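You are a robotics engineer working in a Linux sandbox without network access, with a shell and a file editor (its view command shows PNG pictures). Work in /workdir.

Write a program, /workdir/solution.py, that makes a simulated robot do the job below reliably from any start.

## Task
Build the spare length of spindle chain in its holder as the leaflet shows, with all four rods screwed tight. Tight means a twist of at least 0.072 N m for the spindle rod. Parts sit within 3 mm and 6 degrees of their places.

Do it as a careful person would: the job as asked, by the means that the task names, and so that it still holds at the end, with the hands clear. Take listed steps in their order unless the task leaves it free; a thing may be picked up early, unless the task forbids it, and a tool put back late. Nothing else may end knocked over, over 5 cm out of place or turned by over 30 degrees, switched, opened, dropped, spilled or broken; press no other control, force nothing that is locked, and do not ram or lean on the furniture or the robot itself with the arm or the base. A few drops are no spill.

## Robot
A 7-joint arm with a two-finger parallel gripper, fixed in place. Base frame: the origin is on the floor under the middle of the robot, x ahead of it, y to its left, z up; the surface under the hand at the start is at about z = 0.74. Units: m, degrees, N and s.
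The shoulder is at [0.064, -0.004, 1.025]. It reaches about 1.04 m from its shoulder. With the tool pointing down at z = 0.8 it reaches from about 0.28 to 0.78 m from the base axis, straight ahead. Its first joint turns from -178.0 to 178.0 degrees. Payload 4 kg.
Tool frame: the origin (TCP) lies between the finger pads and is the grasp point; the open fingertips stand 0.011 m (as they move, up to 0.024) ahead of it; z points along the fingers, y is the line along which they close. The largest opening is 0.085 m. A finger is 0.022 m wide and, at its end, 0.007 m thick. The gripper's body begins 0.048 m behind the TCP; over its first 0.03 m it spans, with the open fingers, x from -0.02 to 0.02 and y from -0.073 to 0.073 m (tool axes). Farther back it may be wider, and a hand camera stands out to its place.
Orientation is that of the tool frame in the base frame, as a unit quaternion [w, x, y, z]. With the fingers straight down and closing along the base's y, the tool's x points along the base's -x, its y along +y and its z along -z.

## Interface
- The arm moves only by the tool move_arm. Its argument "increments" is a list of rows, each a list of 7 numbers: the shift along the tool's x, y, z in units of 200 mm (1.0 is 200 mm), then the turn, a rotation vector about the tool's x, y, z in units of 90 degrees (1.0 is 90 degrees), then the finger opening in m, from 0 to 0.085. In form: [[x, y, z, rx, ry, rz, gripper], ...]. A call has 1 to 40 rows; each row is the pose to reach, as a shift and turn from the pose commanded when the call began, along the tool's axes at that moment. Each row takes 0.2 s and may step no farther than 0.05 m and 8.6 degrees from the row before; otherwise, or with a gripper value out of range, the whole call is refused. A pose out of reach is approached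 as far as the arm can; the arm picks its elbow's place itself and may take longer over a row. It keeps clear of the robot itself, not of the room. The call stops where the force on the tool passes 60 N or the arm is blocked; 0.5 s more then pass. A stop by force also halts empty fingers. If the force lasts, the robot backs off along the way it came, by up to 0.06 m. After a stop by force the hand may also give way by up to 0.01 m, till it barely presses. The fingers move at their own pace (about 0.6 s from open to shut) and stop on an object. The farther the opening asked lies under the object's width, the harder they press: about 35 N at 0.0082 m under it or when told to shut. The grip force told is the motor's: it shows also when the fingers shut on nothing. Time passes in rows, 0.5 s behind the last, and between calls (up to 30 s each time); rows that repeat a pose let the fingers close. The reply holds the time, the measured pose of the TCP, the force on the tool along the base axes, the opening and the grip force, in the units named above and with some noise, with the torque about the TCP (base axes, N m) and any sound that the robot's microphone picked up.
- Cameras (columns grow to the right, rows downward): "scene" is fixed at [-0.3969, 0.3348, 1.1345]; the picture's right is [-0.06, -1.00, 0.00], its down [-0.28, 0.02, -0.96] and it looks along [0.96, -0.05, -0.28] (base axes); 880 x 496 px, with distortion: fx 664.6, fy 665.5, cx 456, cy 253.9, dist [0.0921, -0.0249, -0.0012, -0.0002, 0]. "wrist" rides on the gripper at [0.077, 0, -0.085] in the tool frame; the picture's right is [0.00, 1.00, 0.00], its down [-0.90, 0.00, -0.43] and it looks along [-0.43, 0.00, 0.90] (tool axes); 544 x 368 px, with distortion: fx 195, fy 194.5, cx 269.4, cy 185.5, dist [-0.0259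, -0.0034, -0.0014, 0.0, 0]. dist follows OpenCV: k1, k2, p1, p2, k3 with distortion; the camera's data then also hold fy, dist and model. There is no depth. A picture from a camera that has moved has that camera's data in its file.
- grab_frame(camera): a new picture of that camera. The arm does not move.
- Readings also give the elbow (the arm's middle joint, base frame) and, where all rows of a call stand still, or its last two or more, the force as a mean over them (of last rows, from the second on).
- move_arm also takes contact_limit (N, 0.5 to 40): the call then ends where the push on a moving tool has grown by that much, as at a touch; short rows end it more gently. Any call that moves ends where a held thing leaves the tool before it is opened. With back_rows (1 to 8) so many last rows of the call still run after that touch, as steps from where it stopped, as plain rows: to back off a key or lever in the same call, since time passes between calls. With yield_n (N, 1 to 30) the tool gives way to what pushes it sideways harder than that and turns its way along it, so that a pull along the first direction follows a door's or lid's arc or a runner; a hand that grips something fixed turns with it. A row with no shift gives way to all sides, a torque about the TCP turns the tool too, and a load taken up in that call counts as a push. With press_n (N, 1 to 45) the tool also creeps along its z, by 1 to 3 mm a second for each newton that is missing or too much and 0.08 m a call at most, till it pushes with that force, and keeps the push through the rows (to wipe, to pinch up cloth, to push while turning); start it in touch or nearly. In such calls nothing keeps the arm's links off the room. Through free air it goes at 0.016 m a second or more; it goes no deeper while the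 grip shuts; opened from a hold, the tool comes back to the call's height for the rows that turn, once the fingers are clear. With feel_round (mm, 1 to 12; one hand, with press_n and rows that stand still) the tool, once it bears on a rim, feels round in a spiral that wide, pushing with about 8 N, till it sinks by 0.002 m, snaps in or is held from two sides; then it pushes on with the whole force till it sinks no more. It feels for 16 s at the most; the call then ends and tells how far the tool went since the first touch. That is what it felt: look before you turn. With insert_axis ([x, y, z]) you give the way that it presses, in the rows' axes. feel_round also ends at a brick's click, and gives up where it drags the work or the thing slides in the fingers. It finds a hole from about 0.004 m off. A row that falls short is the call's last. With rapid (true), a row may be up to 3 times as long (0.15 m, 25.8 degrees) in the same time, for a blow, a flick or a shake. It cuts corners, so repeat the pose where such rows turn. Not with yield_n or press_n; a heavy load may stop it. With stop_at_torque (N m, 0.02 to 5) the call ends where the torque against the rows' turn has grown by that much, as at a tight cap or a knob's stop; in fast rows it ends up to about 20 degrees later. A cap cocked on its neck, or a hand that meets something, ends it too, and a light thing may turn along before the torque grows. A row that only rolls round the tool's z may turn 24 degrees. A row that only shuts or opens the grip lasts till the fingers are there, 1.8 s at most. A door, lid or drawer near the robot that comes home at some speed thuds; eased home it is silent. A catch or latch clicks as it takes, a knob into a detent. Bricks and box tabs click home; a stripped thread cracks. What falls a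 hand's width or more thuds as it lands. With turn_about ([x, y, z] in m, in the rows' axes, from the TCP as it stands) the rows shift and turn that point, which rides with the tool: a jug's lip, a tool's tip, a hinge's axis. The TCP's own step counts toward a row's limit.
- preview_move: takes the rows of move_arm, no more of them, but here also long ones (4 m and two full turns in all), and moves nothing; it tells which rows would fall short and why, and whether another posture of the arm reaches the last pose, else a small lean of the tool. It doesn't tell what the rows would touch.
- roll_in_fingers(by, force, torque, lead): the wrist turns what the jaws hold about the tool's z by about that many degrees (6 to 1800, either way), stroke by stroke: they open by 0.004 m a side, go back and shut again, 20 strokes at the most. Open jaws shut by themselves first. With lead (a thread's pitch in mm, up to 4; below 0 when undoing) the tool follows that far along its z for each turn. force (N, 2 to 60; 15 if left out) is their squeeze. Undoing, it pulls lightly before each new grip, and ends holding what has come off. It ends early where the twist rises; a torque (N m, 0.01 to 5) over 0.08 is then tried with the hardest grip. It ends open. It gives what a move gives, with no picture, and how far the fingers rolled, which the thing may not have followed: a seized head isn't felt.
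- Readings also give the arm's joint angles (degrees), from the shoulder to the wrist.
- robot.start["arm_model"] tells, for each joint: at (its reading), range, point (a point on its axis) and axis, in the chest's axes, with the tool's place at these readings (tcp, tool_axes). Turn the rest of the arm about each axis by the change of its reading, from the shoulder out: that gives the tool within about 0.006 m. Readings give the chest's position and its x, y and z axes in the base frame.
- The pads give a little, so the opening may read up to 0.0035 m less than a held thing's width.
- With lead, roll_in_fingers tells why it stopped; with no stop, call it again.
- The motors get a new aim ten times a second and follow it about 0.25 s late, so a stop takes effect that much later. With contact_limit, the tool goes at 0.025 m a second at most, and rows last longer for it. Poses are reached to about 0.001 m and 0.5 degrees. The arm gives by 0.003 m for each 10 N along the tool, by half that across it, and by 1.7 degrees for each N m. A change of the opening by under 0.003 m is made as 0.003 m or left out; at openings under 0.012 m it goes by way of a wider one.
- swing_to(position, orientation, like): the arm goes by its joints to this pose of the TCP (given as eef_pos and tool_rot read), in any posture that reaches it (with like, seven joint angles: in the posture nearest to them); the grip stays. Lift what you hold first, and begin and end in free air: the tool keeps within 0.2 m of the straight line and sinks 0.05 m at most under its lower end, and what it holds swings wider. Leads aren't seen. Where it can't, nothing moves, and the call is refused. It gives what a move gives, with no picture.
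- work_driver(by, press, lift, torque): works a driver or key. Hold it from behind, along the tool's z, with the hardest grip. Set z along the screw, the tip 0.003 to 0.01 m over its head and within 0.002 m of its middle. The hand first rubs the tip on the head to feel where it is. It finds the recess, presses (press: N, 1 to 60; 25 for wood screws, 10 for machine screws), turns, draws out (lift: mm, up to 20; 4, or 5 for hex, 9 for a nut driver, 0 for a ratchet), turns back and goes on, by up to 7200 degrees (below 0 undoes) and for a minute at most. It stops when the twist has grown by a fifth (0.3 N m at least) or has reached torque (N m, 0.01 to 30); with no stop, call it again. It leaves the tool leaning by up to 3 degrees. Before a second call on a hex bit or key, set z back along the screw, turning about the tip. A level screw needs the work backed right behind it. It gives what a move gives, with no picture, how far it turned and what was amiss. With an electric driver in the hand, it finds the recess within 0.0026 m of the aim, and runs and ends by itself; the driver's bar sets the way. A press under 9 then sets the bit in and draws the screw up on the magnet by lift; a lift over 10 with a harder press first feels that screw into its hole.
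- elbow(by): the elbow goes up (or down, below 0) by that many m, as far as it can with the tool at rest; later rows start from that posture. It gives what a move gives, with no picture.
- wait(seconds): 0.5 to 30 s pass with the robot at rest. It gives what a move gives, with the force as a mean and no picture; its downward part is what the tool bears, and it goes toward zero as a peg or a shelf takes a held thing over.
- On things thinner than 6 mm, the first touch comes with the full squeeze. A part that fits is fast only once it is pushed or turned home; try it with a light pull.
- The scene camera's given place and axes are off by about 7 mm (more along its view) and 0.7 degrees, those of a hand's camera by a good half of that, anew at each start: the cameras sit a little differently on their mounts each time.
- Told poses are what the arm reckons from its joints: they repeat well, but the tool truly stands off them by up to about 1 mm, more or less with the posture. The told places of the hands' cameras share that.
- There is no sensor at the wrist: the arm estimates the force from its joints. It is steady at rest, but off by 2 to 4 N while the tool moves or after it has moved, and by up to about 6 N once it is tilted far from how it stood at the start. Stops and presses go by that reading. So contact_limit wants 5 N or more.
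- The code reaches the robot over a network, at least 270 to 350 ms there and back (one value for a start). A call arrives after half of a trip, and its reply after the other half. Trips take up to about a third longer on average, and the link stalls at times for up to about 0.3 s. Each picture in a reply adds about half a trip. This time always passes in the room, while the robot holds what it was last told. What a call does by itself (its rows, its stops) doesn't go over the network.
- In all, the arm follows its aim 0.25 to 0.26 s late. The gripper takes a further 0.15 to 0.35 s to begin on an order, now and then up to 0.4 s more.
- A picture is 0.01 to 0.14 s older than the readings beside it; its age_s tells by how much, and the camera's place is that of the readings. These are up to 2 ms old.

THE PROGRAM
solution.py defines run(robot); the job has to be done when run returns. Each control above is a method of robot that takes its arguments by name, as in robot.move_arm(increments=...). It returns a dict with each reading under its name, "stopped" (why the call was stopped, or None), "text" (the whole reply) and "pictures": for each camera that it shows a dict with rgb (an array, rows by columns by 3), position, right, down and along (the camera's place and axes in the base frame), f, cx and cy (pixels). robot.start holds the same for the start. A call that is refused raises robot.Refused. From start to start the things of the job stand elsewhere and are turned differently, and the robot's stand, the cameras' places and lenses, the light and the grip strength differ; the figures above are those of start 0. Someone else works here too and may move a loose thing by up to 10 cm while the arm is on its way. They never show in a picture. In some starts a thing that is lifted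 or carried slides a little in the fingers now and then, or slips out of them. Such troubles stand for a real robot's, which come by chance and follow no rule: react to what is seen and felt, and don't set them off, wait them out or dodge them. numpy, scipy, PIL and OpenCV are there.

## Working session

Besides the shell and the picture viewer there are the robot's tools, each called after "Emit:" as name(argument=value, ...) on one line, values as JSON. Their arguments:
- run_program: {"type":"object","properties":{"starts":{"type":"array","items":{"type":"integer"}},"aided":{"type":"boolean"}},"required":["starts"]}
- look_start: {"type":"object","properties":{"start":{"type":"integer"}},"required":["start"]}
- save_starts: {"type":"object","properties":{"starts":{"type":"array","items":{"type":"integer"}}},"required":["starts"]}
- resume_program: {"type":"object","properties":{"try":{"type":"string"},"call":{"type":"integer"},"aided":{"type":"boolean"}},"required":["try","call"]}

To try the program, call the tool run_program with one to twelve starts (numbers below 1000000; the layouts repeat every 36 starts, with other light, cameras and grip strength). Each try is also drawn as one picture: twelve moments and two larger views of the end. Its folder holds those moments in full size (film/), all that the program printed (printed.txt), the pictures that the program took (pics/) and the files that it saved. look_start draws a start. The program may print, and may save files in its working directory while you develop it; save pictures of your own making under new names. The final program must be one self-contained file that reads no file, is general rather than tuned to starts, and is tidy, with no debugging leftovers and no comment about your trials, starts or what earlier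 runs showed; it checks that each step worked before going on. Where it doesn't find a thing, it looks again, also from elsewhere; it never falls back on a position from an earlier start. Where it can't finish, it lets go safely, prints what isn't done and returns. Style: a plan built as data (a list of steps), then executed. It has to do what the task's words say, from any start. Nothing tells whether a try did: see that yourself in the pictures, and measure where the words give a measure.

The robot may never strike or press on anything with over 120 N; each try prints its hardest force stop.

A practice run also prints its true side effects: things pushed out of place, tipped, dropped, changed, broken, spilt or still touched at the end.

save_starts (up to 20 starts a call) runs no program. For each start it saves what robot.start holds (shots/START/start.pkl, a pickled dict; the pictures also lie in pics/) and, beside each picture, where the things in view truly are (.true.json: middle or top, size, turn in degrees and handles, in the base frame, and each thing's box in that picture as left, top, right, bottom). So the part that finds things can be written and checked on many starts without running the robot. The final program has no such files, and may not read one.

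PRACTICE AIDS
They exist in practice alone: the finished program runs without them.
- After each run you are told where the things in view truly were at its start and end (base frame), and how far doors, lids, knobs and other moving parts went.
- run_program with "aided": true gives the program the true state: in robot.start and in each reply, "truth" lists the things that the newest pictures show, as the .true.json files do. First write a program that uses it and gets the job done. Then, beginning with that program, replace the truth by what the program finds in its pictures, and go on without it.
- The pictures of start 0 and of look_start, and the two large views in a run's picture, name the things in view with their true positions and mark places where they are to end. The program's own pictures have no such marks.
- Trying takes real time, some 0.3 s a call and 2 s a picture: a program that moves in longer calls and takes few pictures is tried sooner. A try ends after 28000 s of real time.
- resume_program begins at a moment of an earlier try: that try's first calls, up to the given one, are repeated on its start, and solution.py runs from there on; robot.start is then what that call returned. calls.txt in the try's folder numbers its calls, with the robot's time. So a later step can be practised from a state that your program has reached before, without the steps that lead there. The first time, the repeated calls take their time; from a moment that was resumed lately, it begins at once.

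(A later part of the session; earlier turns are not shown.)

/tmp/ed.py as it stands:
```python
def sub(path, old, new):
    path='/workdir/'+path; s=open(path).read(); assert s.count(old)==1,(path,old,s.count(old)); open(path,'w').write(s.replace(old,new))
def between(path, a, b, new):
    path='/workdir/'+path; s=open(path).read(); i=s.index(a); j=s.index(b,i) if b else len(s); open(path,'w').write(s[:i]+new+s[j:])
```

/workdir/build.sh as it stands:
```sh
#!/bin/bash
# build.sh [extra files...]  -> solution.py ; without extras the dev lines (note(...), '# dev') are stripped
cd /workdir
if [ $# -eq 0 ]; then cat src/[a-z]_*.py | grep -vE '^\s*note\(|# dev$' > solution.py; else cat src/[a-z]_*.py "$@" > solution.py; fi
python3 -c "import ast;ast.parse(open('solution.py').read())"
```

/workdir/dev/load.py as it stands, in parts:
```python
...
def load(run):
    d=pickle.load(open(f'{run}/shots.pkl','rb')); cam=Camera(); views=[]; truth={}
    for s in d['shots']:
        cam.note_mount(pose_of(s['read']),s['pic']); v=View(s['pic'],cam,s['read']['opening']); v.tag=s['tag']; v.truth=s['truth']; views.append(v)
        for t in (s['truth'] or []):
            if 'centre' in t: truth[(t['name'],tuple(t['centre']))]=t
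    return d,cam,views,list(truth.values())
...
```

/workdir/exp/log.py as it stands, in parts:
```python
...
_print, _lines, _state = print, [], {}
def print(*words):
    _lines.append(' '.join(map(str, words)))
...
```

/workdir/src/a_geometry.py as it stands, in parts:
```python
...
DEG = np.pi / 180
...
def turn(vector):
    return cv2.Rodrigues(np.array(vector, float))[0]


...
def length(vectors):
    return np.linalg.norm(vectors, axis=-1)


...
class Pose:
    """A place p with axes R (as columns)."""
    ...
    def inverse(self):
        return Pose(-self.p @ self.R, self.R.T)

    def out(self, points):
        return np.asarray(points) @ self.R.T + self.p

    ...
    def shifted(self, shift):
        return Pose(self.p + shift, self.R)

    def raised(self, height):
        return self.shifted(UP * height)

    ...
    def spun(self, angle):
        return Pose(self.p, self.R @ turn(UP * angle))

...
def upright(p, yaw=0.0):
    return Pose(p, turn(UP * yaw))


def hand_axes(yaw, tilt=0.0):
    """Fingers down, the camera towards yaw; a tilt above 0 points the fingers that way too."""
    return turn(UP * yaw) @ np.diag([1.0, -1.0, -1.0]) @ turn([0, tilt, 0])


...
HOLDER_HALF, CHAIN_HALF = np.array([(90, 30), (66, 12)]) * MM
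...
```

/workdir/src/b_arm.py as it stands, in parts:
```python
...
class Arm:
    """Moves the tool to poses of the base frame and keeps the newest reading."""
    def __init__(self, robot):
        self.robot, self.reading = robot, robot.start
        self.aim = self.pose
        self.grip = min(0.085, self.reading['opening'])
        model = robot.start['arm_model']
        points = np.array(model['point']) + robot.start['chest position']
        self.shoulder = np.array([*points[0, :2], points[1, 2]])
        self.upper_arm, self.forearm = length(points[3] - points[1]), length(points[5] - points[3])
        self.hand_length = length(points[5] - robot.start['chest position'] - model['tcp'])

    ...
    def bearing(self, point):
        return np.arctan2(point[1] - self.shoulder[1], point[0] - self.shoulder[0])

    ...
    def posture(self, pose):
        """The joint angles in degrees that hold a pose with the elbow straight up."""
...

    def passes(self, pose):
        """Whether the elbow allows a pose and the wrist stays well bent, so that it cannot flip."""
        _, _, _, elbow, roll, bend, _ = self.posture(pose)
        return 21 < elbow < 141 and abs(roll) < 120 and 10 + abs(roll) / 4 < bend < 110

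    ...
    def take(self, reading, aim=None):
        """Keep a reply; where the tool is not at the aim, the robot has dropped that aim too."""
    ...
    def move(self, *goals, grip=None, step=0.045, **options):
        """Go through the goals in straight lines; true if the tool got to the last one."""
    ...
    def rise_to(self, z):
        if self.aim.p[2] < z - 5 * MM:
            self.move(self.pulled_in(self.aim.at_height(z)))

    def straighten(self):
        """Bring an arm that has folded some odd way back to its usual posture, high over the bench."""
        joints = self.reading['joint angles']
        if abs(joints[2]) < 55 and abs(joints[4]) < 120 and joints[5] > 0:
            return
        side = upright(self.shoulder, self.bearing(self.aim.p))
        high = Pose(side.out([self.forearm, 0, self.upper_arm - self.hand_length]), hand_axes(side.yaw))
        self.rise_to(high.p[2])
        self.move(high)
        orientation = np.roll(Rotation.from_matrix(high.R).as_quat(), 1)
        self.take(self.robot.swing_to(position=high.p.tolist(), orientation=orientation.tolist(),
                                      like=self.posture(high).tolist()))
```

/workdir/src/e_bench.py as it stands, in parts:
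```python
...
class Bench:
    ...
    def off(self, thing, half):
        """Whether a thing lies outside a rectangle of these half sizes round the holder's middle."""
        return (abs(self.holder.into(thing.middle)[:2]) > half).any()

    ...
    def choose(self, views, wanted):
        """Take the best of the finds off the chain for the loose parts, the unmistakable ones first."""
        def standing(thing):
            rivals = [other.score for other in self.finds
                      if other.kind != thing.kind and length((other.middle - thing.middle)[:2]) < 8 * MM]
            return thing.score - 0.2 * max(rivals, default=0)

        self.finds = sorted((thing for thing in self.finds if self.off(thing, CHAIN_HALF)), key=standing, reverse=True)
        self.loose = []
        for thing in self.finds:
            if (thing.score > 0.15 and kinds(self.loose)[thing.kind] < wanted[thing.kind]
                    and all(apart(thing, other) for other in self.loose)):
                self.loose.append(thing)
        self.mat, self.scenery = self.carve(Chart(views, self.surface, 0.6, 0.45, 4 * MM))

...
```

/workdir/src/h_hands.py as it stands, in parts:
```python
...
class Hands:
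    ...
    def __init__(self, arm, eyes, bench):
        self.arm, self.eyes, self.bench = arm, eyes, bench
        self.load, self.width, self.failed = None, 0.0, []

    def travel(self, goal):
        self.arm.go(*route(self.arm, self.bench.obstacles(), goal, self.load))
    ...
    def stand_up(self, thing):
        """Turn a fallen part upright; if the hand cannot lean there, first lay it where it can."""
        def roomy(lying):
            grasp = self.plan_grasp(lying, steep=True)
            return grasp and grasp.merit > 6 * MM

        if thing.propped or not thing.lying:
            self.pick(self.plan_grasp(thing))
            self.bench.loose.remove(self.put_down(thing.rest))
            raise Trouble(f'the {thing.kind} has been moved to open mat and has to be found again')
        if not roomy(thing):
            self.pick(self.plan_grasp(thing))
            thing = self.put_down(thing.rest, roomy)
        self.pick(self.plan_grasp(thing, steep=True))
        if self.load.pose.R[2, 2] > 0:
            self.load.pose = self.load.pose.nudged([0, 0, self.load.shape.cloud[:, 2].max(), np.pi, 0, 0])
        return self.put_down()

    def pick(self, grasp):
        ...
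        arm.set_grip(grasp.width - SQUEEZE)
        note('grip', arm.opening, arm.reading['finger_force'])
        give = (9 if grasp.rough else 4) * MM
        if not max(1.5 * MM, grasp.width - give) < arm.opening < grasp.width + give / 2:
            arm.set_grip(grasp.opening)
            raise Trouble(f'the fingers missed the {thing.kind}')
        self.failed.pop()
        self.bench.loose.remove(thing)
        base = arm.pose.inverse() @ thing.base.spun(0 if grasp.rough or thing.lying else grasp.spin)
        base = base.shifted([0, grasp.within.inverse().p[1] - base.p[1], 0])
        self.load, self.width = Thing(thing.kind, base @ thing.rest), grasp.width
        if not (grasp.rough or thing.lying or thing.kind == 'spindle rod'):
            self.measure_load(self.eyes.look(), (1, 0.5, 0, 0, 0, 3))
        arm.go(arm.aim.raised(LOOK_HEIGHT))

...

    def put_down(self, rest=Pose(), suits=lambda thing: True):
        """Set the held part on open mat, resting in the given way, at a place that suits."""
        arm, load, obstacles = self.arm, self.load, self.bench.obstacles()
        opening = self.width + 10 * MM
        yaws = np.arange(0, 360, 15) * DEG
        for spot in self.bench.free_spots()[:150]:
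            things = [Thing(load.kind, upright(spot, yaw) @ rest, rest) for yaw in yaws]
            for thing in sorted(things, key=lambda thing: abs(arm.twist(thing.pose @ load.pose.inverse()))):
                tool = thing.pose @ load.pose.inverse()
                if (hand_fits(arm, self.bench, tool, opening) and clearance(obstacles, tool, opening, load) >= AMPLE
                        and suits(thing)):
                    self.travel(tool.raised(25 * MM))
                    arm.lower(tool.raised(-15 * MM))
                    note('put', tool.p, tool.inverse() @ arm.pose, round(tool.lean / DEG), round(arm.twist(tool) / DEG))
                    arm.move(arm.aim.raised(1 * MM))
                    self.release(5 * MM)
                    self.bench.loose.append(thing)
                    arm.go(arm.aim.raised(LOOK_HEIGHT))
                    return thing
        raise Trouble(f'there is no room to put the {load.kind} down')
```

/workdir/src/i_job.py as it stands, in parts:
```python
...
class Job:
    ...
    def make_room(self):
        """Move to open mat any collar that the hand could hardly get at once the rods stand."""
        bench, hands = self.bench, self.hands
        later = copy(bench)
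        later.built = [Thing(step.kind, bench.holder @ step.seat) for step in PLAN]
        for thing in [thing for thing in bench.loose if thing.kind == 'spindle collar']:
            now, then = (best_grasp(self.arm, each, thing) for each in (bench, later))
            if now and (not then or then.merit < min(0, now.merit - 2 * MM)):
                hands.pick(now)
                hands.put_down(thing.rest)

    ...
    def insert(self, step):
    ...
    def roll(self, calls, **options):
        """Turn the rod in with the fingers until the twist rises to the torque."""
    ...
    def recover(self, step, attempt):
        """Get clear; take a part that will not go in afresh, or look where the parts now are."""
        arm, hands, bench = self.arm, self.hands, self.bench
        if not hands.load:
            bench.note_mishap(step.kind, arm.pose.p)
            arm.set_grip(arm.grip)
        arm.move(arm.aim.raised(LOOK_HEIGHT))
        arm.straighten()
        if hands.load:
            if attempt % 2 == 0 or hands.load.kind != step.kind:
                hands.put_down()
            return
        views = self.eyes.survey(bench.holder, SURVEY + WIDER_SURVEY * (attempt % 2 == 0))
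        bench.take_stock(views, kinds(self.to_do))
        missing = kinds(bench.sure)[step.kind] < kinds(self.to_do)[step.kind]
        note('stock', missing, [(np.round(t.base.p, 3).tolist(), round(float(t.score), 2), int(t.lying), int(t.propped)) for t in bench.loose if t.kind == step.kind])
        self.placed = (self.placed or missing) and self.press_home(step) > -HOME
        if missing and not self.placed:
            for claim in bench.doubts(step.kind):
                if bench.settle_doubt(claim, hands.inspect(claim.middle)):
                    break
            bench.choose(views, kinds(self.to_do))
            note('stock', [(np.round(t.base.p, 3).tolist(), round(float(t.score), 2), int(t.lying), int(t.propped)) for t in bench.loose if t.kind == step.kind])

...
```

```bash
cd /workdir; cat src/a_*.py; cat exp/rod_drops.py exp/log.py
```

```text
"""Build the spare length of spindle chain in its holder.

The hand camera calibrates itself on the holder, finds the parts in a survey of the bench and
measures each of them again before it is gripped, in the fingers and in its place.  PLAN, near
the end of the file, lists the leaflet's steps; Job carries them out and checks each one.
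Lengths are in metres and angles in radians unless a comment says otherwise.
"""
from collections import Counter
from copy import copy
from dataclasses import dataclass, replace
from functools import partial
from itertools import product

import cv2
import numpy as np
from scipy.ndimage import binary_dilation, binary_erosion, label
from scipy.spatial import cKDTree
from scipy.spatial.transform import Rotation

MM = 1e-3
DEG = np.pi / 180
UP = np.array([0.0, 0.0, 1.0])
SURFACE_GUESS = 0.74


class Trouble(Exception):
    """An attempt went wrong; the step may be tried afresh."""


class Slip(Trouble):
    """The held part has left the fingers."""


# ---------------------------------------------------------------- poses

def turn(vector):
    return cv2.Rodrigues(np.array(vector, float))[0]


def rotvec(matrix):
    return Rotation.from_matrix(matrix).as_rotvec()


def wrap(angle, period=2 * np.pi):
    return (angle + period / 2) % period - period / 2


def length(vectors):
    return np.linalg.norm(vectors, axis=-1)


def level(vector):
    """The level direction of a vector."""
    return vector * [1, 1, 0] / (length(vector[:2]) + 1e-12)


class Pose:
    """A place p with axes R (as columns)."""

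    def __init__(self, p=(0, 0, 0), R=np.eye(3)):
        self.p, self.R = np.array(p, float), np.array(R, float)

    def __matmul__(self, other):
        return Pose(self.out(other.p), self.R @ other.R)

    def inverse(self):
        return Pose(-self.p @ self.R, self.R.T)

    def out(self, points):
        return np.asarray(points) @ self.R.T + self.p

    def into(self, points):
        return (np.asarray(points) - self.p) @ self.R

    def shifted(self, shift):
        return Pose(self.p + shift, self.R)

    def raised(self, height):
        return self.shifted(UP * height)

    def at_height(self, z):
        return self.raised(z - self.p[2])

    def spun(self, angle):
        return Pose(self.p, self.R @ turn(UP * angle))

    def nudged(self, change):
        """Shifted by change[:3] and turned by change[3:6], both in the pose's own axes."""
        return self @ Pose(change[:3], turn(change[3:6]))

    @property
    def yaw(self):
        return np.arctan2(self.R[1, 0], self.R[0, 0])

    @property
    def lean(self):
        return np.arccos(min(1.0, abs(self.R[2, 2])))


def upright(p, yaw=0.0):
    return Pose(p, turn(UP * yaw))


def hand_axes(yaw, tilt=0.0):
    """Fingers down, the camera towards yaw; a tilt above 0 points the fingers that way too."""
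    return turn(UP * yaw) @ np.diag([1.0, -1.0, -1.0]) @ turn([0, tilt, 0])


# ---------------------------------------------------------------- shapes

@dataclass
class Prism:
    """A rectangle (half sizes hx, hy) widened by a radius r and drawn up from z0 to z1, in mm.

    edges: 'all' where every edge shows in pictures, 'outline' where only the silhouette does,
    'top' for the upper rim alone and '' where none can be relied on.
    """
    r: float
    z0: float
    z1: float
    x: float = 0.0
    hx: float = 0.0
    hy: float = 0.0
    edges: str = 'outline'
    hole: bool = False
    taper: float = 0.0

    def contains(self, points):
        x, y, z = np.moveaxis(points / MM, -1, 0)
        off = np.hypot(np.maximum(abs(x - self.x) - self.hx, 0), np.maximum(abs(y) - self.hy, 0))
        radius = self.r - self.taper * (z - self.z0) / (self.z1 - self.z0)
        return (off <= radius) & (z > self.z0 - 0.3 * self.hole) & (z < self.z1 + 0.3 * self.hole)

    def rim(self, z, gap):
        """Points round the prism at height z, about gap apart (mm), and their outward normals."""
        radius = self.r - self.taper * (z - self.z0) / (self.z1 - self.z0)
        half = np.array([self.hx, self.hy, 0.0])
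        count = max(16, int(2 * np.pi * radius / gap)) if radius else 0
        angles = (np.arange(count) + 0.5) * 2 * np.pi / max(count, 1)
        normals = [np.stack([np.cos(angles), np.sin(angles), 0 * angles], 1)]
        cores = [np.sign(normals[0]) * half]
        for along in (0, 1):
            count = int(2 * half[along] / gap)
            run = ((np.arange(count) + 0.5) / max(count, 1) * 2 - 1) * half[along]
            for side in (-1, 1):
                normal = np.eye(3)[1 - along] * side
                normals.append(np.tile(normal, (count, 1)))
                cores.append(normal * half + run[:, None] * np.eye(3)[along])
        normals = np.vstack(normals)
        return (np.vstack(cores) + normals * radius + [self.x, 0, z]) * MM, normals


class Shape:
    """A thing made of prisms, its origin in the middle of its underside; a black one shows no inner edges."""

    def __init__(self, *prisms, gap=1.0, black=False):
        self.prisms, self.gap, self.black = prisms, gap, black
        self.round = not any(prism.x or prism.hx for prism in prisms)
        self.cloud = np.vstack([prism.rim(z, 3.0)[0] for prism in prisms if not prism.hole
                                for z in np.linspace(prism.z0, prism.z1, 2 + int((prism.z1 - prism.z0) / 6))])

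    def contains(self, points):
        inside = np.zeros(points.shape[:-1], bool)
        for prism in self.prisms:
            inside = inside & ~prism.contains(points) if prism.hole else inside | prism.contains(points)
        return inside

    def outlined(self):
        prisms = (replace(prism, edges='' if prism.hole else 'outline') for prism in self.prisms)
        return Shape(*prisms, gap=self.gap, black=self.black)

    def edges(self, eye):
        """Points and tangents of the edges that face an eye, given in the shape's own frame."""
        points, tangents = [], []
        for prism in (prism for prism in self.prisms if prism.edges):
            outward = -1 if prism.hole else 1
            for z, end in ((prism.z1, 1), (prism.z0, -1))[:1 if prism.edges == 'top' else 2]:
                rim, normals = prism.rim(z, self.gap)
                side_shows = outward * ((eye - rim) * normals).sum(1) > 0
                end_shows = end * (eye[2] - z * MM) > 0
                keep = side_shows != end_shows if prism.edges == 'outline' else side_shows | end_shows
                points.append(rim[keep])
                tangents.append(np.cross(UP, normals[keep]))
            if prism.edges != 'top' and not (prism.hole or prism.hx):
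                sight = (eye - [prism.x * MM, 0, 0]) * [1, 1, 0]
                share = min(1.0, prism.r * MM / length(sight))
                ahead = sight / length(sight)
                z = np.arange(prism.z0 + 1, prism.z1, 2 * self.gap)
                radius = prism.r - prism.taper * (z - prism.z0) / (prism.z1 - prism.z0)
                for side in (-1, 1):
                    normal = share * ahead + side * np.sqrt(1 - share ** 2) * np.cross(UP, ahead)
                    points.append((radius[:, None] * normal + z[:, None] * UP + [prism.x, 0, 0]) * MM)
                    tangents.append(np.tile(UP, (len(z), 1)))
        return np.vstack(points), np.vstack(tangents)


HALF_PITCH = 17.5
ENDS = (-HALF_PITCH, HALF_PITCH)
HOLDER_TOP, PIN_HEIGHT, REST_HEIGHT = 12 * MM, 31 * MM, 13 * MM
ROD_FOOT_IN_RACK, RACK_HEIGHT = 5 * MM, 31 * MM
HOLDER_HALF, CHAIN_HALF = np.array([(90, 30), (66, 12)]) * MM

HOLDER = Shape(Prism(0, -12, 0, hx=89.3, hy=29.6, edges='top'),
               Prism(0, 0, 8.5, hx=66, hy=12.5, edges=''),
               Prism(0, 0.3, 5, hx=60.3, hy=7.5, edges='', hole=True),
               Prism(0, 5, 8.5, hx=67, hy=8.5, edges='', hole=True), gap=3.0)
HOLDER_BLOCK = Shape(Prism(0, -12, 0, hx=89.3, hy=29.6, edges='all'), gap=5.0)
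SHAPES = {
    'holder': HOLDER,
    'pin link': Shape(Prism(7, 0, 3, hx=HALF_PITCH),
                      *(Prism(3, 3, 24, x, edges='') for x in ENDS),
                      *(Prism(3, 24, 31, x, taper=0.8, edges='top') for x in ENDS)),
    'inner link': Shape(Prism(7, 0, 3, hx=HALF_PITCH), Prism(7, 14, 17, hx=HALF_PITCH),
                        *(Prism(6.5, 3, 14, x, edges='') for x in ENDS),
                        *(Prism(3.4, 0, 17, x, hole=True, edges='top') for x in ENDS)),
    'steel bush': Shape(Prism(6.5, 0, 17, edges='top'), Prism(3.4, 0, 17, hole=True, edges='top'), gap=0.7),
    'outer plate': Shape(Prism(7, 0, 3, hx=HALF_PITCH), *(Prism(3.4, 0, 3, x, hole=True) for x in ENDS)),
    'spindle rod': Shape(Prism(7, 0, 24), Prism(5, 24, 98), Prism(3, 98, 127), Prism(3, 127, 133, taper=1.5),
                         black=True),
    'spindle collar': Shape(Prism(10, 0, 22, edges='all'), Prism(4, 0, 22, hole=True, edges='top')),
}
LYING_SHAPES = {kind: shape.outlined() for kind, shape in SHAPES.items()}


def on_its_side(along, height, slope=0.0):
    """A fallen part's pose over the spot where it is gripped: so far along its axis, so high (mm)."""
    axes = turn([0, (90 + slope) * DEG, 0]) @ turn(UP * np.pi / 2)
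    return Pose((UP * height - axes[:, 2] * along) * MM, axes)


FALLEN = {
    'pin link': on_its_side(15.5, 4.8, slope=9.7),
    'inner link': on_its_side(8.5, 7),
    'steel bush': on_its_side(8.5, 6.5),
    'outer plate': Pose(),
    'spindle rod': on_its_side(78, 5.5, slope=1.6),
    'spindle collar': on_its_side(11, 10),
}
EITHER_END_UP = ('inner link', 'steel bush', 'spindle collar')


@dataclass(eq=False)
class Thing:
    """A part at a pose; rest is that pose as seen from base, the level frame on which it rests."""
    kind: str
    pose: Pose
    rest: Pose = Pose()
    score: float = 1.0
    propped: bool = False

    @property
    def shape(self):
        return (LYING_SHAPES if self.lying else SHAPES)[self.kind]

    @property
    def base(self):
        return self.pose @ self.rest.inverse()

    @property
    def lying(self):
        return bool(self.rest.lean > 45 * DEG)

    @property
    def fallen(self):
        return self.lying or self.propped

    @property
    def turns(self):
        """Whether a turn about the vertical changes how it looks."""
        return self.lying or not self.shape.round

    @property
    def cloud(self):
        return self.pose.out(self.shape.cloud)

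    @property
    def middle(self):
        return self.pose.out(UP * self.shape.cloud[:, 2].max() / 2)


# ---------------------------------------------------------------- the hand's outline

def fingertip(opening):
    """How far the fingertips stand ahead of the TCP; they swing forward as they close."""
    return np.sqrt(0.0575 ** 2 - (opening / 2 - 0.0055) ** 2) - 0.033


def hand_boxes(opening):
    """Boxes (lowest and highest corner, tool frame) that enclose the hand, fingers first."""
    w, t = opening / 2 / MM, fingertip(opening) / MM
    paired = [((-11, w, t - 6), (11, w + 9, t)),
              ((-11, w, t - 38), (11, w + 14, t - 6)),
              ((-19, w, t - 46), (19, w + 25, t - 38)),
              ((-19, w * 0.7, t - 62), (19, w + 39 - w / 8, t - 46)),
              ((-20, 0, -110), (20, 64 + w / 3, min(-48, t - 62)))]
    boxes = [box for (x0, y0, z0), (x1, y1, z1) in paired
             for box in (((x0, y0, z0), (x1, y1, z1)), ((x0, -y1, z0), (x1, -y0, z1)))]
    boxes += [((-40, -40, -340), (40, 40, -95)),
              ((-57, -20, -135), (-30, 20, -82)),
              ((40, -16, -135), (105, 16, -80)),
              ((30, -48, -180), (90, 48, -136))]
    return np.array(boxes, float) * MM


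def lowest_points(tool, opening):
    """The heights of the lowest corner of the fingers and of the rest of the hand."""
    heights = tool.p[2] + (hand_boxes(opening) * tool.R[2]).min(1).sum(1)
    return heights[:4].min(), heights[4:].min()



def _hook(s, name, kw):
    r = getattr(s.r, name)(**kw)
    if name == 'grab_frame':
        s.seen.update({tuple(t['centre']): t['tilt'] for t in r.get('truth') or [] if t['name'] == 'spindle rod'})
    return r
def drop_main(robot):
    robot.seen = {}
    job = Job(robot)
    job.persist('bearings', job.get_bearings, 3)
    arm, hands, bench = job.arm, job.hands, job.bench
    rng = np.random.default_rng(int(abs(bench.holder.p[0]) * 1e6))
    step, kind = PLAN[7], 'spindle rod'
    for target, level_ in (([.135, .0703], 0), ([0, 0], 0), ([.15, .0703], 0)):
        note('STEP', target)
        try:
            arm.straighten()
            hands.pick(hands.plan_grasp(min((t for t in bench.loose if t.kind == kind and t.base.p[2] > bench.surface.p[2] + .003), key=lambda t: length(t.middle - bench.holder.p))))
            aim = bench.surface.out([*target, 0]); ob = bench.obstacles(); options = []
            for far, az in product(rng.permutation([.035, .05, .065, .08]) + .02 * (target[0] == 0), rng.permutation([60, 90, 120, -60, -90, -120])):
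                foot = upright(aim, bench.holder.yaw + az * DEG) @ Pose([-far, 0, .003], turn([0, 14 * DEG, 0]))
                for spin in np.arange(0, 360, 90) * DEG:
                    tool = foot.spun(spin) @ hands.load.pose.inverse()
                    if arm.reaches(tool) and arm.reaches(tool.raised(.05)) and clearance(ob, tool, .04, hands.load) > 4 * MM and abs(tool.R[2, 1]) < .1:
                        options.append(tool)
            hands.travel(options[0].raised(.04)); arm.go(options[0])
            hands.release(12 * MM); robot.wait(seconds=1.5)
        except (Trouble, IndexError) as trouble:
            print('set-up failed', trouble); break
        def again(attempt):
            robot.seen = {}
            before = [t for t in bench.loose if t.kind == kind]
            job.recover(step, attempt + 1)
            print('true', [(c, t) for c, t in robot.seen.items() if t > 3])
            if not hands.load:
                rods = [t for t in bench.loose if t.kind == kind]
                odd = [t for t in rods if t.fallen or t.base.lean > 5 * DEG]
                print('found', len(rods), [(np.round(t.middle, 3).tolist(), round(np.degrees(np.arccos(t.pose.R[2, 2]))), t.propped) for t in odd])
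                if len(rods) < 4:
                    raise Trouble('not found')
                if odd:
                    hands.stand_up(odd[0])
        print('RECOVERED' if job.persist(kind, again, 5) else 'LOST')
_state['main'], _state['hook'] = drop_main, _hook


import pickle, traceback
_run = run
_print, _lines, _state = print, [], {}
def print(*words):
    _lines.append(' '.join(map(str, words)))
class Logged:
    def __init__(s, robot): s.r, s.start, s.Refused, s.shots, s.last, s.n, s.tag = robot, robot.start, robot.Refused, [], robot.start, 0, ''
    def __getattr__(s, name):
        def call(**kw):
            r = _state.get('hook', lambda s, name, kw: getattr(s.r, name)(**kw))(s, name, kw); s.n += 1
            if name == 'grab_frame' and len(s.shots) < 260:
                load = s.job.hands and s.job.hands.load
                s.shots.append(dict(tag=s.tag, n=s.n, pic=r['pictures'][kw['camera']], truth=r.get('truth'), load=load and (load.kind, load.pose.p, load.pose.R),
                                    read={k: v for k, v in s.last.items() if k not in ('pictures', 'truth')}))
            elif 'eef_pos' in r:
                s.last = r
                if r['stopped'] and ('contact_limit' not in kw or 'left' in r['stopped']) and name == 'move_arm' or 'sound' in r['text'] or 'reach' in r['text'] or name == 'swing_to':
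                    print('  !', s.n, name, r['stopped'], [l for l in r['text'].split('\n') if 'sound' in l or 'reach' in l], r['joint angles'])
            return r
        return call
def note(*words):
    robot = _state['robot']
    if words[0] == 'STEP': robot.tag = str(words[1])
    def f(w):
        if isinstance(w, Pose): return '[%s|%s]' % (' '.join('%.1f' % v for v in w.p / MM), ' '.join('%.1f' % v for v in rotvec(w.R) / DEG))
        return '%.4g' % w if isinstance(w, float) else str(w)
    print('' if words[0] == 'STEP' else '  ', robot.n, *map(f, words))
_init = Job.__init__
def _init2(self, robot):
    _init(self, robot); robot.job = self
Job.__init__ = _init2
def run(robot):
    r = _state['robot'] = Logged(robot)
    try:
        _state.get('main', _run)(r)
    except Exception:
        print(traceback.format_exc()[-900:].replace('\n ', '\n'))
    job = r.job
    pickle.dump(dict(shots=r.shots, start=robot.start), open('shots.pkl', 'wb'))
    if job.bench:
        h = job.bench.holder
        pickle.dump((job.eyes.camera.correction, h.p, h.R), open('cal.pkl', 'wb'))
    open('log.txt', 'w').write('\n'.join(_lines) + '\n')
    _print('\n'.join([l[:120] for l in _lines if l[:1] not in ' '][-30:]))
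```

```bash
cd /workdir; tail -40 runs/037_start14/log.txt | cut -c1-260; sed -n '425,450p' runs/037_start14/calls.txt | cut -c1-200; python3 - <<'E'
import pickle
s=pickle.load(open('shots/14/start.pkl','rb')) if __import__('os').path.exists('shots/14/start.pkl') else None
if s: print(s['arm_model']['range'], s['arm_model']['at'])
E
```

```text
   334 stray [0.5662 0.3745 0.7713] [0.45 0.81 0.37] 0.8495
   334 stray [0.2883 0.2648 0.766 ] [0.45 0.17 0.88] 0.5303
   334 stray [0.5022 0.5471 0.8691] [-0.47  0.36 -0.81] 0.2862
   334 stray [0.5662 0.3745 0.7713] [0.45 0.81 0.37] 0.8494
   334 stray [0.2884 0.2649 0.7662] [0.45 0.17 0.88] 0.5456
   334 stock False [([0.518, 0.536, 0.74], 1.0, 0, 0), ([0.427, 0.332, 0.74], 1.0, 0, 0), ([0.687, 0.31, 0.745], 0.95, 0, 0), ([0.572, 0.385, 0.74], 0.83, 1, 1)]
true [((0.566, 0.374, 0.771), 68)]
found 4 [([0.566, 0.374, 0.771], 68, True)]
   336 look [-0.1 0.3 -0.8|-0.0 -0.0 -0.0] 0.8425 9.817 0 9 24
   341 reach False [0.3 -0.0 8.2|0.1 -0.2 -0.2] 0.1662
   343 grip 0.0109 43.9
   346 put [0.25860621 0.45677474 0.77991369] [1.2 -0.3 4.2|0.1 -0.2 -0.0] 0 -21
spindle rod: the spindle rod has been moved to open mat and has to be found again
   398 stray [0.2637 0.4636 0.7461] [ 0.69  0.72 -0.02] 0.8603
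   398 stray [0.2637 0.4636 0.7461] [ 0.69  0.72 -0.02] 0.8603
   398 stray [0.0841 0.4567 0.7617] [-0.03  0.31  0.95] 0.4576
   398 stray [0.1809 0.3517 0.728 ] [0.08 0.2  0.98] 0.5093
   398 stray [0.2637 0.4636 0.7461] [ 0.69  0.72 -0.02] 0.8603
   398 stock True [([0.518, 0.535, 0.74], 1.0, 0, 0), ([0.427, 0.332, 0.74], 1.0, 0, 0), ([0.687, 0.31, 0.745], 0.95, 0, 0), ([0.272, 0.472, 0.74], 0.82, 1, 0)]
   405 touch False [0.3 0.7 7.3|0.1 0.0 -0.1]
   405 press -6.577 0
   413 located [0.264 0.464 0.746] [0.263 0.463 0.746] 0.7538 88 False
   413 stock [([0.518, 0.535, 0.74], 1.0, 0, 0), ([0.427, 0.332, 0.74], 1.0, 0, 0), ([0.687, 0.31, 0.745], 0.95, 0, 0), ([0.271, 0.472, 0.74], 0.75, 1, 0)]
true [((0.264, 0.463, 0.746), 91)]
found 4 [([0.263, 0.463, 0.746], 92, False)]
   415 look [-0.1 -0.0 -1.0|0.0 -0.1 0.0] 0.7793 9.808 0 10 -20
   420 reach False [-0.5 -0.1 0.5|-0.1 0.2 -0.0] 0.1658
   421 grip 0.0109 44.1
   424 put [0.54058852 0.34154342 0.76633908] [0.0 -0.3 -0.2|-0.1 0.1 -0.1] 0 -125
   430 look [-0.7 0.0 1.4|0.0 -0.0 0.0] 0.6855 10 55 11 57
   435 reach True [-1.1 0.3 0.3|0.1 0.3 -0.1] 0.09991
   437 grip 0.0112 43.4
  ! 439 move_arm None ['out of reach, approached as far as the arm can: row 18 (row 18: joint 6, 7 at its end (1 is at the shoulder); short by 0.01 m and 9.0 degrees)'] [49.5, 80.2, 101.5, 51.6, 92.0, -117.5, -175.0]
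spindle rod: the arm did not get where it was sent
  ! 440 move_arm None ['out of reach, approached as far as the arm can: row 2 (row 2: joint 6, 7 at its end (1 is at the shoulder); short by 0.023 m and 0.0 degrees)'] [49.2, 77.3, 99.3, 50.2, 95.2, -117.6, -175.6]
  ! 441 move_arm None ['out of reach, approached as far as the arm can: row 7 (row 7: joint 6, 7 at its end (1 is at the shoulder); short by 0.032 m and 0.0 degrees)'] [56.8, 42.4, 77.7, 58.2, 137.8, -117.5, -175.4]
spindle rod: it found no way there; nothing moved
spindle rod: it found no way there; nothing moved
spindle rod: it found no way there; nothing moved
LOST
425 919.5 s move_arm
426 920.9 s move_arm
427 922.1 s move_arm
428 927.1 s move_arm
429 929.7 s move_arm
430 930.0 s grab_frame
431 931.7 s move_arm
432 932.7 s move_arm
433 933.7 s move_arm
434 934.7 s move_arm
435 939.9 s move_arm
436 940.9 s move_arm
437 942.3 s move_arm
438 943.5 s move_arm
439 948.6 s move_arm
440 949.8 s move_arm
441 952.0 s move_arm
442 953.8 s move_arm
443 955.1 s move_arm
444 956.2 s move_arm
445 957.7 s move_arm
446 958.9 s move_arm
[[-175.0, 175.0], [-126.0, 126.0], [-175.0, 175.0], [2.0, 145.0], [-175.0, 175.0], [-117.0, 117.0], [-175.0, 175.0]] [78.37, 25.59, 1.08, 80.04, -0.48, 74.4, 102.74]
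```

```bash
cd /workdir; cat > exp/unfold.py <<'E'

def unfold_main(robot):
    arm = Arm(robot)
    class J: bench = None; hands = None
    robot.job = J
    arm.grip = 0.0
    print('start', arm.pose.p, arm.reading['joint angles'], np.round(arm.pose.R, 2).tolist())
    side = upright(arm.shoulder, arm.bearing(arm.aim.p))
    high = Pose(side.out([arm.forearm, 0, arm.upper_arm - arm.hand_length]), hand_axes(side.yaw))
    arm.rise_to(high.p[2]); print('rise', arm.pose.p, arm.reading['joint angles'], arm.reading['stopped'])
    arm.move(high); print('move', arm.pose.p, arm.reading['joint angles'], arm.reading['stopped'], high.p)
    def swing(pose, like=True):
        orientation = np.roll(Rotation.from_matrix(pose.R).as_quat(), 1)
        kw = dict(like=arm.posture(pose).tolist()) if like else {}
        try:
            arm.take(robot.swing_to(position=pose.p.tolist(), orientation=orientation.tolist(), **kw))
            print('swung', arm.pose.p, arm.reading['joint angles']); return True
        except robot.Refused as e:
            print('refused', e); return False
    for name, pose in (('plain', high), ('up', high.raised(.1)), ('up2', high.raised(.2)), ('down', high.raised(-.1)), ('spun', high.spun(1.5)), ('spun-', high.spun(-1.5)),
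                       ('in', high.shifted(-.12 * side.R[:, 0])), ('out', high.shifted(.15 * side.R[:, 0])), ('left', high.shifted(.25 * side.R[:, 1])), ('right', high.shifted(-.25 * side.R[:, 1]))):
        print(name)
        if swing(pose): break
    else:
        print('no like'); swing(high, False)
_state['main'] = unfold_main
E
./build.sh exp/log.py exp/unfold.py
```

```text
(no output)
```

Emit:
resume_program(try="037_start14", call=441)

```text
start 14: the program ran to its end; ended at 960 s after 13 calls; force stops 0; side effects: ch rod is still touched; picture: runs/038_start14/film.png
truly, at the start (base frame, m): inner link middle [0.466, 0.612, 0.748], turned 39.0 degrees; pin link middle [0.278, 0.747, 0.755], turned 170.0 degrees; steel bush middle [0.107, 0.549, 0.748], turned -116.0 degrees; outer plate middle [0.347, 0.607, 0.754], turned -44.0 degrees; pin link middle [0.246, 0.374, 0.755], turned -81.0 degrees; steel bush middle [0.342, 0.492, 0.748], turned -156.0 degrees; outer plate middle [0.38, 0.635, 0.754], turned -45.0 degrees; spindle collar middle [0.618, 0.25, 0.751], turned -121.0 degrees; spindle collar middle [0.546, 0.246, 0.751], turned 25.0 degrees; spindle collar middle [0.351, 0.37, 0.751], turned 50.0 degrees; spindle collar middle [0.386, 0.436, 0.751], turned 67.0 degrees; spindle rod middle [0.585, 0.412, 0.811], turned 135.0 degrees; spindle rod middle [0.619, 0.378, 0.811], turned 135.0 degrees; spindle rod middle [0.653, 0.344, 0.811], turned 135.0 degrees; spindle rod middle [0.687, 0.31, 0.811], turned 135.0 degrees
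truly, at the end (base frame, m): inner link middle [0.466, 0.612, 0.748], turned 39.0 degrees; pin link middle [0.278, 0.747, 0.755], turned 170.0 degrees; steel bush middle [0.107, 0.549, 0.748], turned -116.0 degrees; outer plate middle [0.347, 0.607, 0.754], turned -44.0 degrees; pin link middle [0.246, 0.374, 0.755], turned -81.0 degrees; steel bush middle [0.342, 0.492, 0.748], turned -156.0 degrees; outer plate middle [0.38, 0.635, 0.754], turned -45.0 degrees; spindle collar middle [0.618, 0.25, 0.751], turned -121.0 degrees; spindle collar middle [0.546, 0.246, 0.751], turned 25.0 degrees; spindle collar middle [0.351, 0.37, 0.751], turned 50.0 degrees; spindle collar middle [0.386, 0.436, 0.751], turned 67.0 degrees; spindle rod middle [0.518, 0.535, 0.806], turned 171.0 degrees; spindle rod middle [0.428, 0.331, 0.806], turned 94.0 degrees; spindle rod middle [0.34, 0.154, 1.1], turned 56.0 degrees; spindle rod middle [0.687, 0.31, 0.811], turned 135.0 degrees
truly, parts that move: brown mailer left inner wall turns from 90 (shut) to 0 (open) degrees: 0 at the start, 0 to 0 on the way, 0 at the end
start [0.4656 0.2241 1.108 ] [56.8, 42.4, 77.7, 58.2, 137.8, -117.5, -175.4] [[0.98, 0.03, -0.21], [0.03, -1.0, -0.0], [
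rise [0.4626 0.2212 1.1152] [57.2, 41.6, 78.2, 58.2, 138.4, -117.8, -175.0] None
move [0.3386 0.1537 1.1346] [107.4, 21.2, 109.4, 91.3, 160.0, -95.8, -150.8] None [0.33506117 0.15196097 1.13601781]
plain
refused it found no way there; nothing moved
up
refused it found no way there; nothing moved
up2
refused it found no way there; nothing moved
down
refused it found no way there; nothing moved
spun
refused it found no way there; nothing moved
spun-
refused it found no way there; nothing moved
in
refused it found no way there; nothing moved
out
refused it found no way there; nothing moved
left
refused it found no way there; nothing moved
right
refused it found no way there; nothing moved
no like
swung [0.3355 0.1519 1.1361] [99.9, 31.2, 116.8, 91.4, 151.8, -102.4, -137.0]
```

```bash
cd /workdir; grep -l swing_to runs/*/calls.txt | head -20; grep -H swing_to runs/*/log.txt | cut -c1-170 | tail -20; python3 - <<'E'
import pickle
s=pickle.load(open('shots/14/start.pkl','rb'))
print(s['arm_model']); print(s['tool_rot'], s['eef_pos'], s['chest position'], s['chest axes'])
E
```

```text
runs/018_start12/calls.txt
runs/019_start12/calls.txt
runs/019_start9/calls.txt
runs/020_start11/calls.txt
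runs/021_start3646/calls.txt
runs/022_start3646/calls.txt
runs/023_start3607/calls.txt
runs/023_start3646/calls.txt
runs/023_start3710/calls.txt
runs/024_start430141/calls.txt
runs/024_start632451/calls.txt
runs/024_start741998/calls.txt
runs/024_start880005/calls.txt
runs/025_start213954/calls.txt
runs/025_start467375/calls.txt
runs/029_start80237/calls.txt
runs/031_start266406/calls.txt
runs/031_start733111/calls.txt
runs/032_start41427/calls.txt
runs/032_start515845/calls.txt
runs/024_start430141/log.txt:  ! 4 swing_to None [] [-31.7, 1.0, -35.0, 89.2, 0.7, 89.9, -0.3]
runs/024_start632451/log.txt:  ! 4 swing_to None [] [-27.1, 1.1, -35.8, 89.1, 0.6, 90.0, 0.1]
runs/024_start632451/log.txt:  ! 157 swing_to None [] [23.2, 0.9, -24.5, 89.1, 0.5, 90.2, -0.2]
runs/024_start741998/log.txt:  ! 4 swing_to None [] [-27.8, 1.1, -32.7, 89.1, 0.5, 90.0, -0.1]
runs/024_start880005/log.txt:  ! 256 swing_to None [] [-35.4, 0.1, -8.8, 89.8, 0.1, 89.8, 0.2]
runs/025_start213954/log.txt:  ! 4 swing_to None [] [22.8, -0.6, 24.3, 90.6, 0.0, 90.1, 0.4]
runs/025_start467375/log.txt:  ! 4 swing_to None [] [-23.6, 1.0, -37.2, 89.2, 0.8, 89.8, -0.2]
runs/029_start80237/log.txt:  ! 4 swing_to None [] [-45.6, 1.3, -39.8, 89.0, 0.9, 89.9, -0.5]
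runs/029_start80237/log.txt:  ! 25 swing_to None [] [50.3, 1.0, -24.0, 89.1, 0.6, 90.2, -0.3]
runs/031_start266406/log.txt:  ! 4 swing_to None [] [-15.4, 0.8, -26.4, 89.3, 0.3, 89.9, 0.1]
runs/031_start733111/log.txt:  ! 4 swing_to None [] [-23.3, 1.2, -37.0, 89.1, 0.6, 89.9, -0.1]
runs/031_start733111/log.txt:  ! 108 swing_to None [] [13.6, 1.0, -32.8, 89.1, 0.6, 90.0, -0.2]
runs/036_start364135/log.txt:  ! 37 swing_to None [] [70.6, -0.7, 25.4, 90.7, 0.1, 89.9, 0.0]
runs/037_start1/log.txt:  ! 81 swing_to None [] [58.7, -0.6, 23.1, 90.6, 0.2, 90.1, -0.1]
runs/037_start1/log.txt:  ! 168 swing_to None [] [56.0, -0.9, 26.5, 90.9, 0.6, 89.8, -0.2]
runs/037_start1/log.txt:  ! 232 swing_to None [] [50.1, -0.7, 23.4, 90.7, 0.1, 89.9, 0.3]
runs/037_start4/log.txt:  ! 163 swing_to None [] [52.7, -0.5, 19.6, 90.6, 0.1, 89.9, 0.5]
runs/037_start9/log.txt:  ! 4 swing_to None [] [-17.1, 1.2, -35.9, 89.0, 0.6, 90.0, -0.1]
runs/037_start9/log.txt:  ! 331 swing_to None [] [8.8, 1.5, -37.5, 89.0, 0.8, 90.0, -0.1]
runs/038_start14/log.txt:  ! 3 swing_to None [] [99.9, 31.2, 116.8, 91.4, 151.8, -102.4, -137.0]
{'at': [78.37, 25.59, 1.08, 80.04, -0.48, 74.4, 102.74], 'range': [[-175.0, 175.0], [-126.0, 126.0], [-175.0, 175.0], [2.0, 145.0], [-175.0, 175.0], [-117.0, 117.0], [-175.0, 175.0]], 'point': [[0.06, 0.0, -0.1284], [0.0653, -0.0011, 0.0], [0.0898, 0.0866, 0.1897], [0.1019, 0.177, 0.3794], [0.14, 0.3742, 0.3233], [0.1623, 0.4737, 0.2948], [0.1621, 0.4737, 0.1273]], 'axis': [[0.0, 0.0, 1.0], [-0.9795, 0.2017, 0.0], [-0.0871, -0.423, -0.9019], [-0.9758, 0.2183, -0.0082], [-0.2124, -0.9394, 0.2692], [-0.9754, 0.2205, -0.0001], [0.0, 0.0003, 1.0]], 'slides': [False, False, False, False, False, False, False], 'tcp': [0.1621, 0.4737, -0.0147], 'tool_axes': [[-1.0, 0.0, 0.0], [0.0, 1.0, -0.0003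], [0.0, -0.0003, -1.0]]}
[0.0, 0.0, 1.0, 0.0] [0.1622, 0.4736, 1.0099] [-0.0001, -0.0001, 1.0248] [[1.0, 0.0, 0.0], [0.0, 1.0, 0.0], [0.0, 0.0, 1.0]]
```

```bash
cd /workdir; rm -rf backup/src_v9b; cp -r src backup/src_v9b; cat > /tmp/e1.py <<'E'
import sys; sys.path.insert(0,'/tmp')
from ed import *
A='src/b_arm.py'
sub(A,"""        self.aim = self.pose
        self.grip = min(0.085, self.reading['opening'])
        model = robot.start['arm_model']
        points = np.array(model['point']) + robot.start['chest position']
""","""        self.aim = self.first_pose = self.pose
        self.grip = min(0.085, self.reading['opening'])
        model = robot.start['arm_model']
        points = np.array(model['point']) + robot.start['chest position']
        self.joints = list(zip(points, np.array(model['axis']), model['at']))
""")
sub(A,"""    def passes(self, pose):
""","""    def pose_at(self, angles):
        \"\"\"The tool's pose at these joint angles in degrees.\"\"\"
        moved = Pose()
        for (point, axis, first), angle in zip(self.joints, angles):
            axes = turn(axis * (angle - first) * DEG)
            moved = moved @ Pose(point - axes @ point, axes)
        return moved @ self.first_pose

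    def passes(self, pose):
""")
sub(A,"""    def straighten(self):
""","""    def swing(self, pose, angles):
        orientation = np.roll(Rotation.from_matrix(pose.R).as_quat(), 1)
        self.take(self.robot.swing_to(position=pose.p.tolist(), orientation=orientation.tolist(), like=angles.tolist()))

    def straighten(self):
""")
sub(A,"""        orientation = np.roll(Rotation.from_matrix(high.R).as_quat(), 1)
        self.take(self.robot.swing_to(position=high.p.tolist(), orientation=orientation.tolist(),
                                      like=self.posture(high).tolist()))
""","""        try:
            self.swing(high, self.posture(high))
        except self.robot.Refused:      # a flipped wrist has to unbend in stages
            for angles in np.linspace(self.reading['joint angles'], self.posture(high), 4)[1:]:
                self.swing(self.pose_at(angles), angles)
""")
B='src/e_bench.py'
sub(B,"""        self.finds = sorted((thing for thing in self.finds if self.off(thing, CHAIN_HALF)), key=standing, reverse=True)
""","""        def loose(thing):
            return self.off(thing, CHAIN_HALF) or thing.kind == 'spindle rod' and thing.propped

        self.finds = sorted(filter(loose, self.finds), key=standing, reverse=True)
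""")
sub(B,"Take the best of the finds off the chain for the loose parts","Take the best finds that are not part of the chain for the loose parts")
H='src/h_hands.py'
sub(H,"""        self.load, self.width, self.failed = None, 0.0, []
""","""        self.load, self.width, self.failed = None, 0.0, []
        self.rest, self.makeshift = Pose(), False   # how the load is put down; whether that is all its grasp is for
""")
sub(H,"self.bench.loose.remove(self.put_down(thing.rest))","self.bench.loose.remove(self.put_down())")
sub(H,"thing = self.put_down(thing.rest, roomy)","thing = self.put_down(roomy)")
sub(H,"""        base = arm.pose.inverse() @ thing.base.spun(0 if grasp.rough or thing.lying else grasp.spin)
""","""        self.rest, self.makeshift = thing.rest if grasp.rough else Pose(), grasp.rough or thing.lying
        base = arm.pose.inverse() @ thing.base.spun(0 if self.makeshift else grasp.spin)
""")
sub(H,"if not (grasp.rough or thing.lying or thing.kind == 'spindle rod'):","if not self.makeshift and thing.kind != 'spindle rod':")
sub(H,"""    def put_down(self, rest=Pose(), suits=lambda thing: True):
        \"\"\"Set the held part on open mat, resting in the given way, at a place that suits.\"\"\"
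        arm, load, obstacles = self.arm, self.load, self.bench.obstacles()
""","""    def put_down(self, suits=lambda thing: True):
        \"\"\"Set the held part on open mat at a place that suits.\"\"\"
        arm, load, rest, obstacles = self.arm, self.load, self.rest, self.bench.obstacles()
""")
J='src/i_job.py'
sub(J,"hands.put_down(thing.rest)","hands.put_down()")
sub(J,"if attempt % 2 == 0 or hands.load.kind != step.kind:","if attempt % 2 == 0 or hands.makeshift or hands.load.kind != step.kind:")
E
python3 /tmp/e1.py; grep -n "put_down" src/*.py exp/*.py | cut -c1-160
cat > exp/unfold.py <<'E'

def unfold_main(robot):
    arm = Arm(robot)
    class J: bench = None; hands = None
    robot.job = J
    arm.grip = 0.0
    print('start', arm.pose.p, arm.reading['joint angles'], robot.start['arm_model']['at'])
    sw = arm.swing
    def swing(pose, angles):
        print('swing to', np.round(pose.p, 3), np.round(angles)); sw(pose, angles)
        print('at', arm.pose.p, arm.reading['joint angles'], np.round(arm.pose_at(arm.reading['joint angles']).p, 3), arm.opening)
    arm.swing = swing
    arm.straighten()
_state['main'] = unfold_main
E
./build.sh exp/log.py exp/unfold.py
```

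```text
src/h_hands.py:49:            self.bench.loose.remove(self.put_down())
src/h_hands.py:53:            thing = self.put_down(roomy)
src/h_hands.py:57:        return self.put_down()
src/h_hands.py:128:        self.pick(self.plan_grasp(self.put_down()))
src/h_hands.py:135:    def put_down(self, suits=lambda thing: True):
src/i_job.py:85:                hands.put_down()
src/i_job.py:251:                hands.put_down()
src/i_job.py:286:            self.hands.put_down()
exp/drops.py:51:            hands.put_down()
```

Emit:
resume_program(try="037_start14", call=441)

```text
start 14: the program ran to its end; ended at 956 s after 4 calls; force stops 0; side effects: ch rod is still touched; picture: runs/039_start14/film.png
truly, at the start (base frame, m): inner link middle [0.466, 0.612, 0.748], turned 39.0 degrees; pin link middle [0.278, 0.747, 0.755], turned 170.0 degrees; steel bush middle [0.107, 0.549, 0.748], turned -116.0 degrees; outer plate middle [0.347, 0.607, 0.754], turned -44.0 degrees; pin link middle [0.246, 0.374, 0.755], turned -81.0 degrees; steel bush middle [0.342, 0.492, 0.748], turned -156.0 degrees; outer plate middle [0.38, 0.635, 0.754], turned -45.0 degrees; spindle collar middle [0.618, 0.25, 0.751], turned -121.0 degrees; spindle collar middle [0.546, 0.246, 0.751], turned 25.0 degrees; spindle collar middle [0.351, 0.37, 0.751], turned 50.0 degrees; spindle collar middle [0.386, 0.436, 0.751], turned 67.0 degrees; spindle rod middle [0.585, 0.412, 0.811], turned 135.0 degrees; spindle rod middle [0.619, 0.378, 0.811], turned 135.0 degrees; spindle rod middle [0.653, 0.344, 0.811], turned 135.0 degrees; spindle rod middle [0.687, 0.31, 0.811], turned 135.0 degrees
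truly, at the end (base frame, m): inner link middle [0.466, 0.612, 0.748], turned 39.0 degrees; pin link middle [0.278, 0.747, 0.755], turned 170.0 degrees; steel bush middle [0.107, 0.549, 0.748], turned -116.0 degrees; outer plate middle [0.347, 0.607, 0.754], turned -44.0 degrees; pin link middle [0.246, 0.374, 0.755], turned -81.0 degrees; steel bush middle [0.342, 0.492, 0.748], turned -156.0 degrees; outer plate middle [0.38, 0.635, 0.754], turned -45.0 degrees; spindle collar middle [0.618, 0.25, 0.751], turned -121.0 degrees; spindle collar middle [0.546, 0.246, 0.751], turned 25.0 degrees; spindle collar middle [0.351, 0.37, 0.751], turned 50.0 degrees; spindle collar middle [0.386, 0.436, 0.751], turned 67.0 degrees; spindle rod middle [0.518, 0.535, 0.806], turned 171.0 degrees; spindle rod middle [0.428, 0.331, 0.806], turned 94.0 degrees; spindle rod middle [0.343, 0.156, 1.098], turned 55.0 degrees; spindle rod middle [0.687, 0.31, 0.811], turned 135.0 degrees
start [0.4656 0.2241 1.108 ] [56.8, 42.4, 77.7, 58.2, 137.8, -117.5, -175.4] [78.37, 25.59, 1.08, 80.04, -0.48, 74.4, 10
swing to [0.335 0.152 1.136] [29.  0.  0. 90. -0. 90.  0.]
swing to [0.344 0.338 1.   ] [  81.   14.   73.   91.  107.  -34. -101.]
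```

```bash
cd /workdir; cat > /tmp/e2.py <<'E'
import sys; sys.path.insert(0,'/tmp')
from ed import *
A='src/b_arm.py'
sub(A,"self.aim = self.first_pose = self.pose","self.aim = self.pose")
sub(A,"""        self.joints = list(zip(points, np.array(model['axis']), model['at']))
""","""        self.joints = list(zip(points, np.array(model['axis']), model['at']))
        self.first_pose = Pose(model['tcp'], np.transpose(model['tool_axes'])).shifted(robot.start['chest position'])
""")
sub(A,"length(points[5] - robot.start['chest position'] - model['tcp'])","length(points[5] - self.first_pose.p)")
E
python3 /tmp/e2.py; ./build.sh exp/log.py exp/unfold.py; tail -12 runs/039_start14/log.txt
```

```text
 File "solution.py", line 1891, in call
   r = _state.get('hook', lambda s, name, kw: getattr(s.r, name)(**kw))(s, name, kw); s.n += 1
 File "solution.py", line 1891, in <lambda>
   r = _state.get('hook', lambda s, name, kw: getattr(s.r, name)(**kw))(s, name, kw); s.n += 1
                                              ~~~~~~~~~~~~~~~~~~^^^^^^
   return self._answer()
          ~~~~~~~~~~~~^^
Refused: it found no way there; nothing moved
```

Emit:
resume_program(try="037_start14", call=441)

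```text
start 14: the program ran to its end; ended at 960 s after 5 calls; force stops 0; side effects: ch rod is still touched; picture: runs/040_start14/film.png
truly, at the start (base frame, m): inner link middle [0.466, 0.612, 0.748], turned 39.0 degrees; pin link middle [0.278, 0.747, 0.755], turned 170.0 degrees; steel bush middle [0.107, 0.549, 0.748], turned -116.0 degrees; outer plate middle [0.347, 0.607, 0.754], turned -44.0 degrees; pin link middle [0.246, 0.374, 0.755], turned -81.0 degrees; steel bush middle [0.342, 0.492, 0.748], turned -156.0 degrees; outer plate middle [0.38, 0.635, 0.754], turned -45.0 degrees; spindle collar middle [0.618, 0.25, 0.751], turned -121.0 degrees; spindle collar middle [0.546, 0.246, 0.751], turned 25.0 degrees; spindle collar middle [0.351, 0.37, 0.751], turned 50.0 degrees; spindle collar middle [0.386, 0.436, 0.751], turned 67.0 degrees; spindle rod middle [0.585, 0.412, 0.811], turned 135.0 degrees; spindle rod middle [0.619, 0.378, 0.811], turned 135.0 degrees; spindle rod middle [0.653, 0.344, 0.811], turned 135.0 degrees; spindle rod middle [0.687, 0.31, 0.811], turned 135.0 degrees
truly, at the end (base frame, m): inner link middle [0.466, 0.612, 0.748], turned 39.0 degrees; pin link middle [0.278, 0.747, 0.755], turned 170.0 degrees; steel bush middle [0.107, 0.549, 0.748], turned -116.0 degrees; outer plate middle [0.347, 0.607, 0.754], turned -44.0 degrees; pin link middle [0.246, 0.374, 0.755], turned -81.0 degrees; steel bush middle [0.342, 0.492, 0.748], turned -156.0 degrees; outer plate middle [0.38, 0.635, 0.754], turned -45.0 degrees; spindle collar middle [0.618, 0.25, 0.751], turned -121.0 degrees; spindle collar middle [0.546, 0.246, 0.751], turned 25.0 degrees; spindle collar middle [0.351, 0.37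, 0.751], turned 50.0 degrees; spindle collar middle [0.386, 0.436, 0.751], turned 67.0 degrees; spindle rod middle [0.518, 0.535, 0.806], turned 171.0 degrees; spindle rod middle [0.428, 0.331, 0.806], turned 94.0 degrees; spindle rod middle [0.65, 0.357, 1.285], turned 155.0 degrees; spindle rod middle [0.687, 0.31, 0.811], turned 135.0 degrees
start [0.4656 0.2241 1.108 ] [56.8, 42.4, 77.7, 58.2, 137.8, -117.5, -175.4] [78.37, 25.59, 1.08, 80.04, -0.48, 74.4, 10
swing to [0.335 0.152 1.136] [29.  0.  0. 90. -0. 90.  0.]
swing to [0.622 0.334 1.294] [  81.   14.   73.   91.  107.  -34. -101.]
at [0.623  0.334  1.2938] [79.9, 13.6, 70.8, 90.7, 107.6, -33.1, -100.9] [0.623 0.334 1.294] 0.0112
swing to [0.68  0.113 1.301] [ 55.   7.  36.  90.  53.  28. -50.]
```

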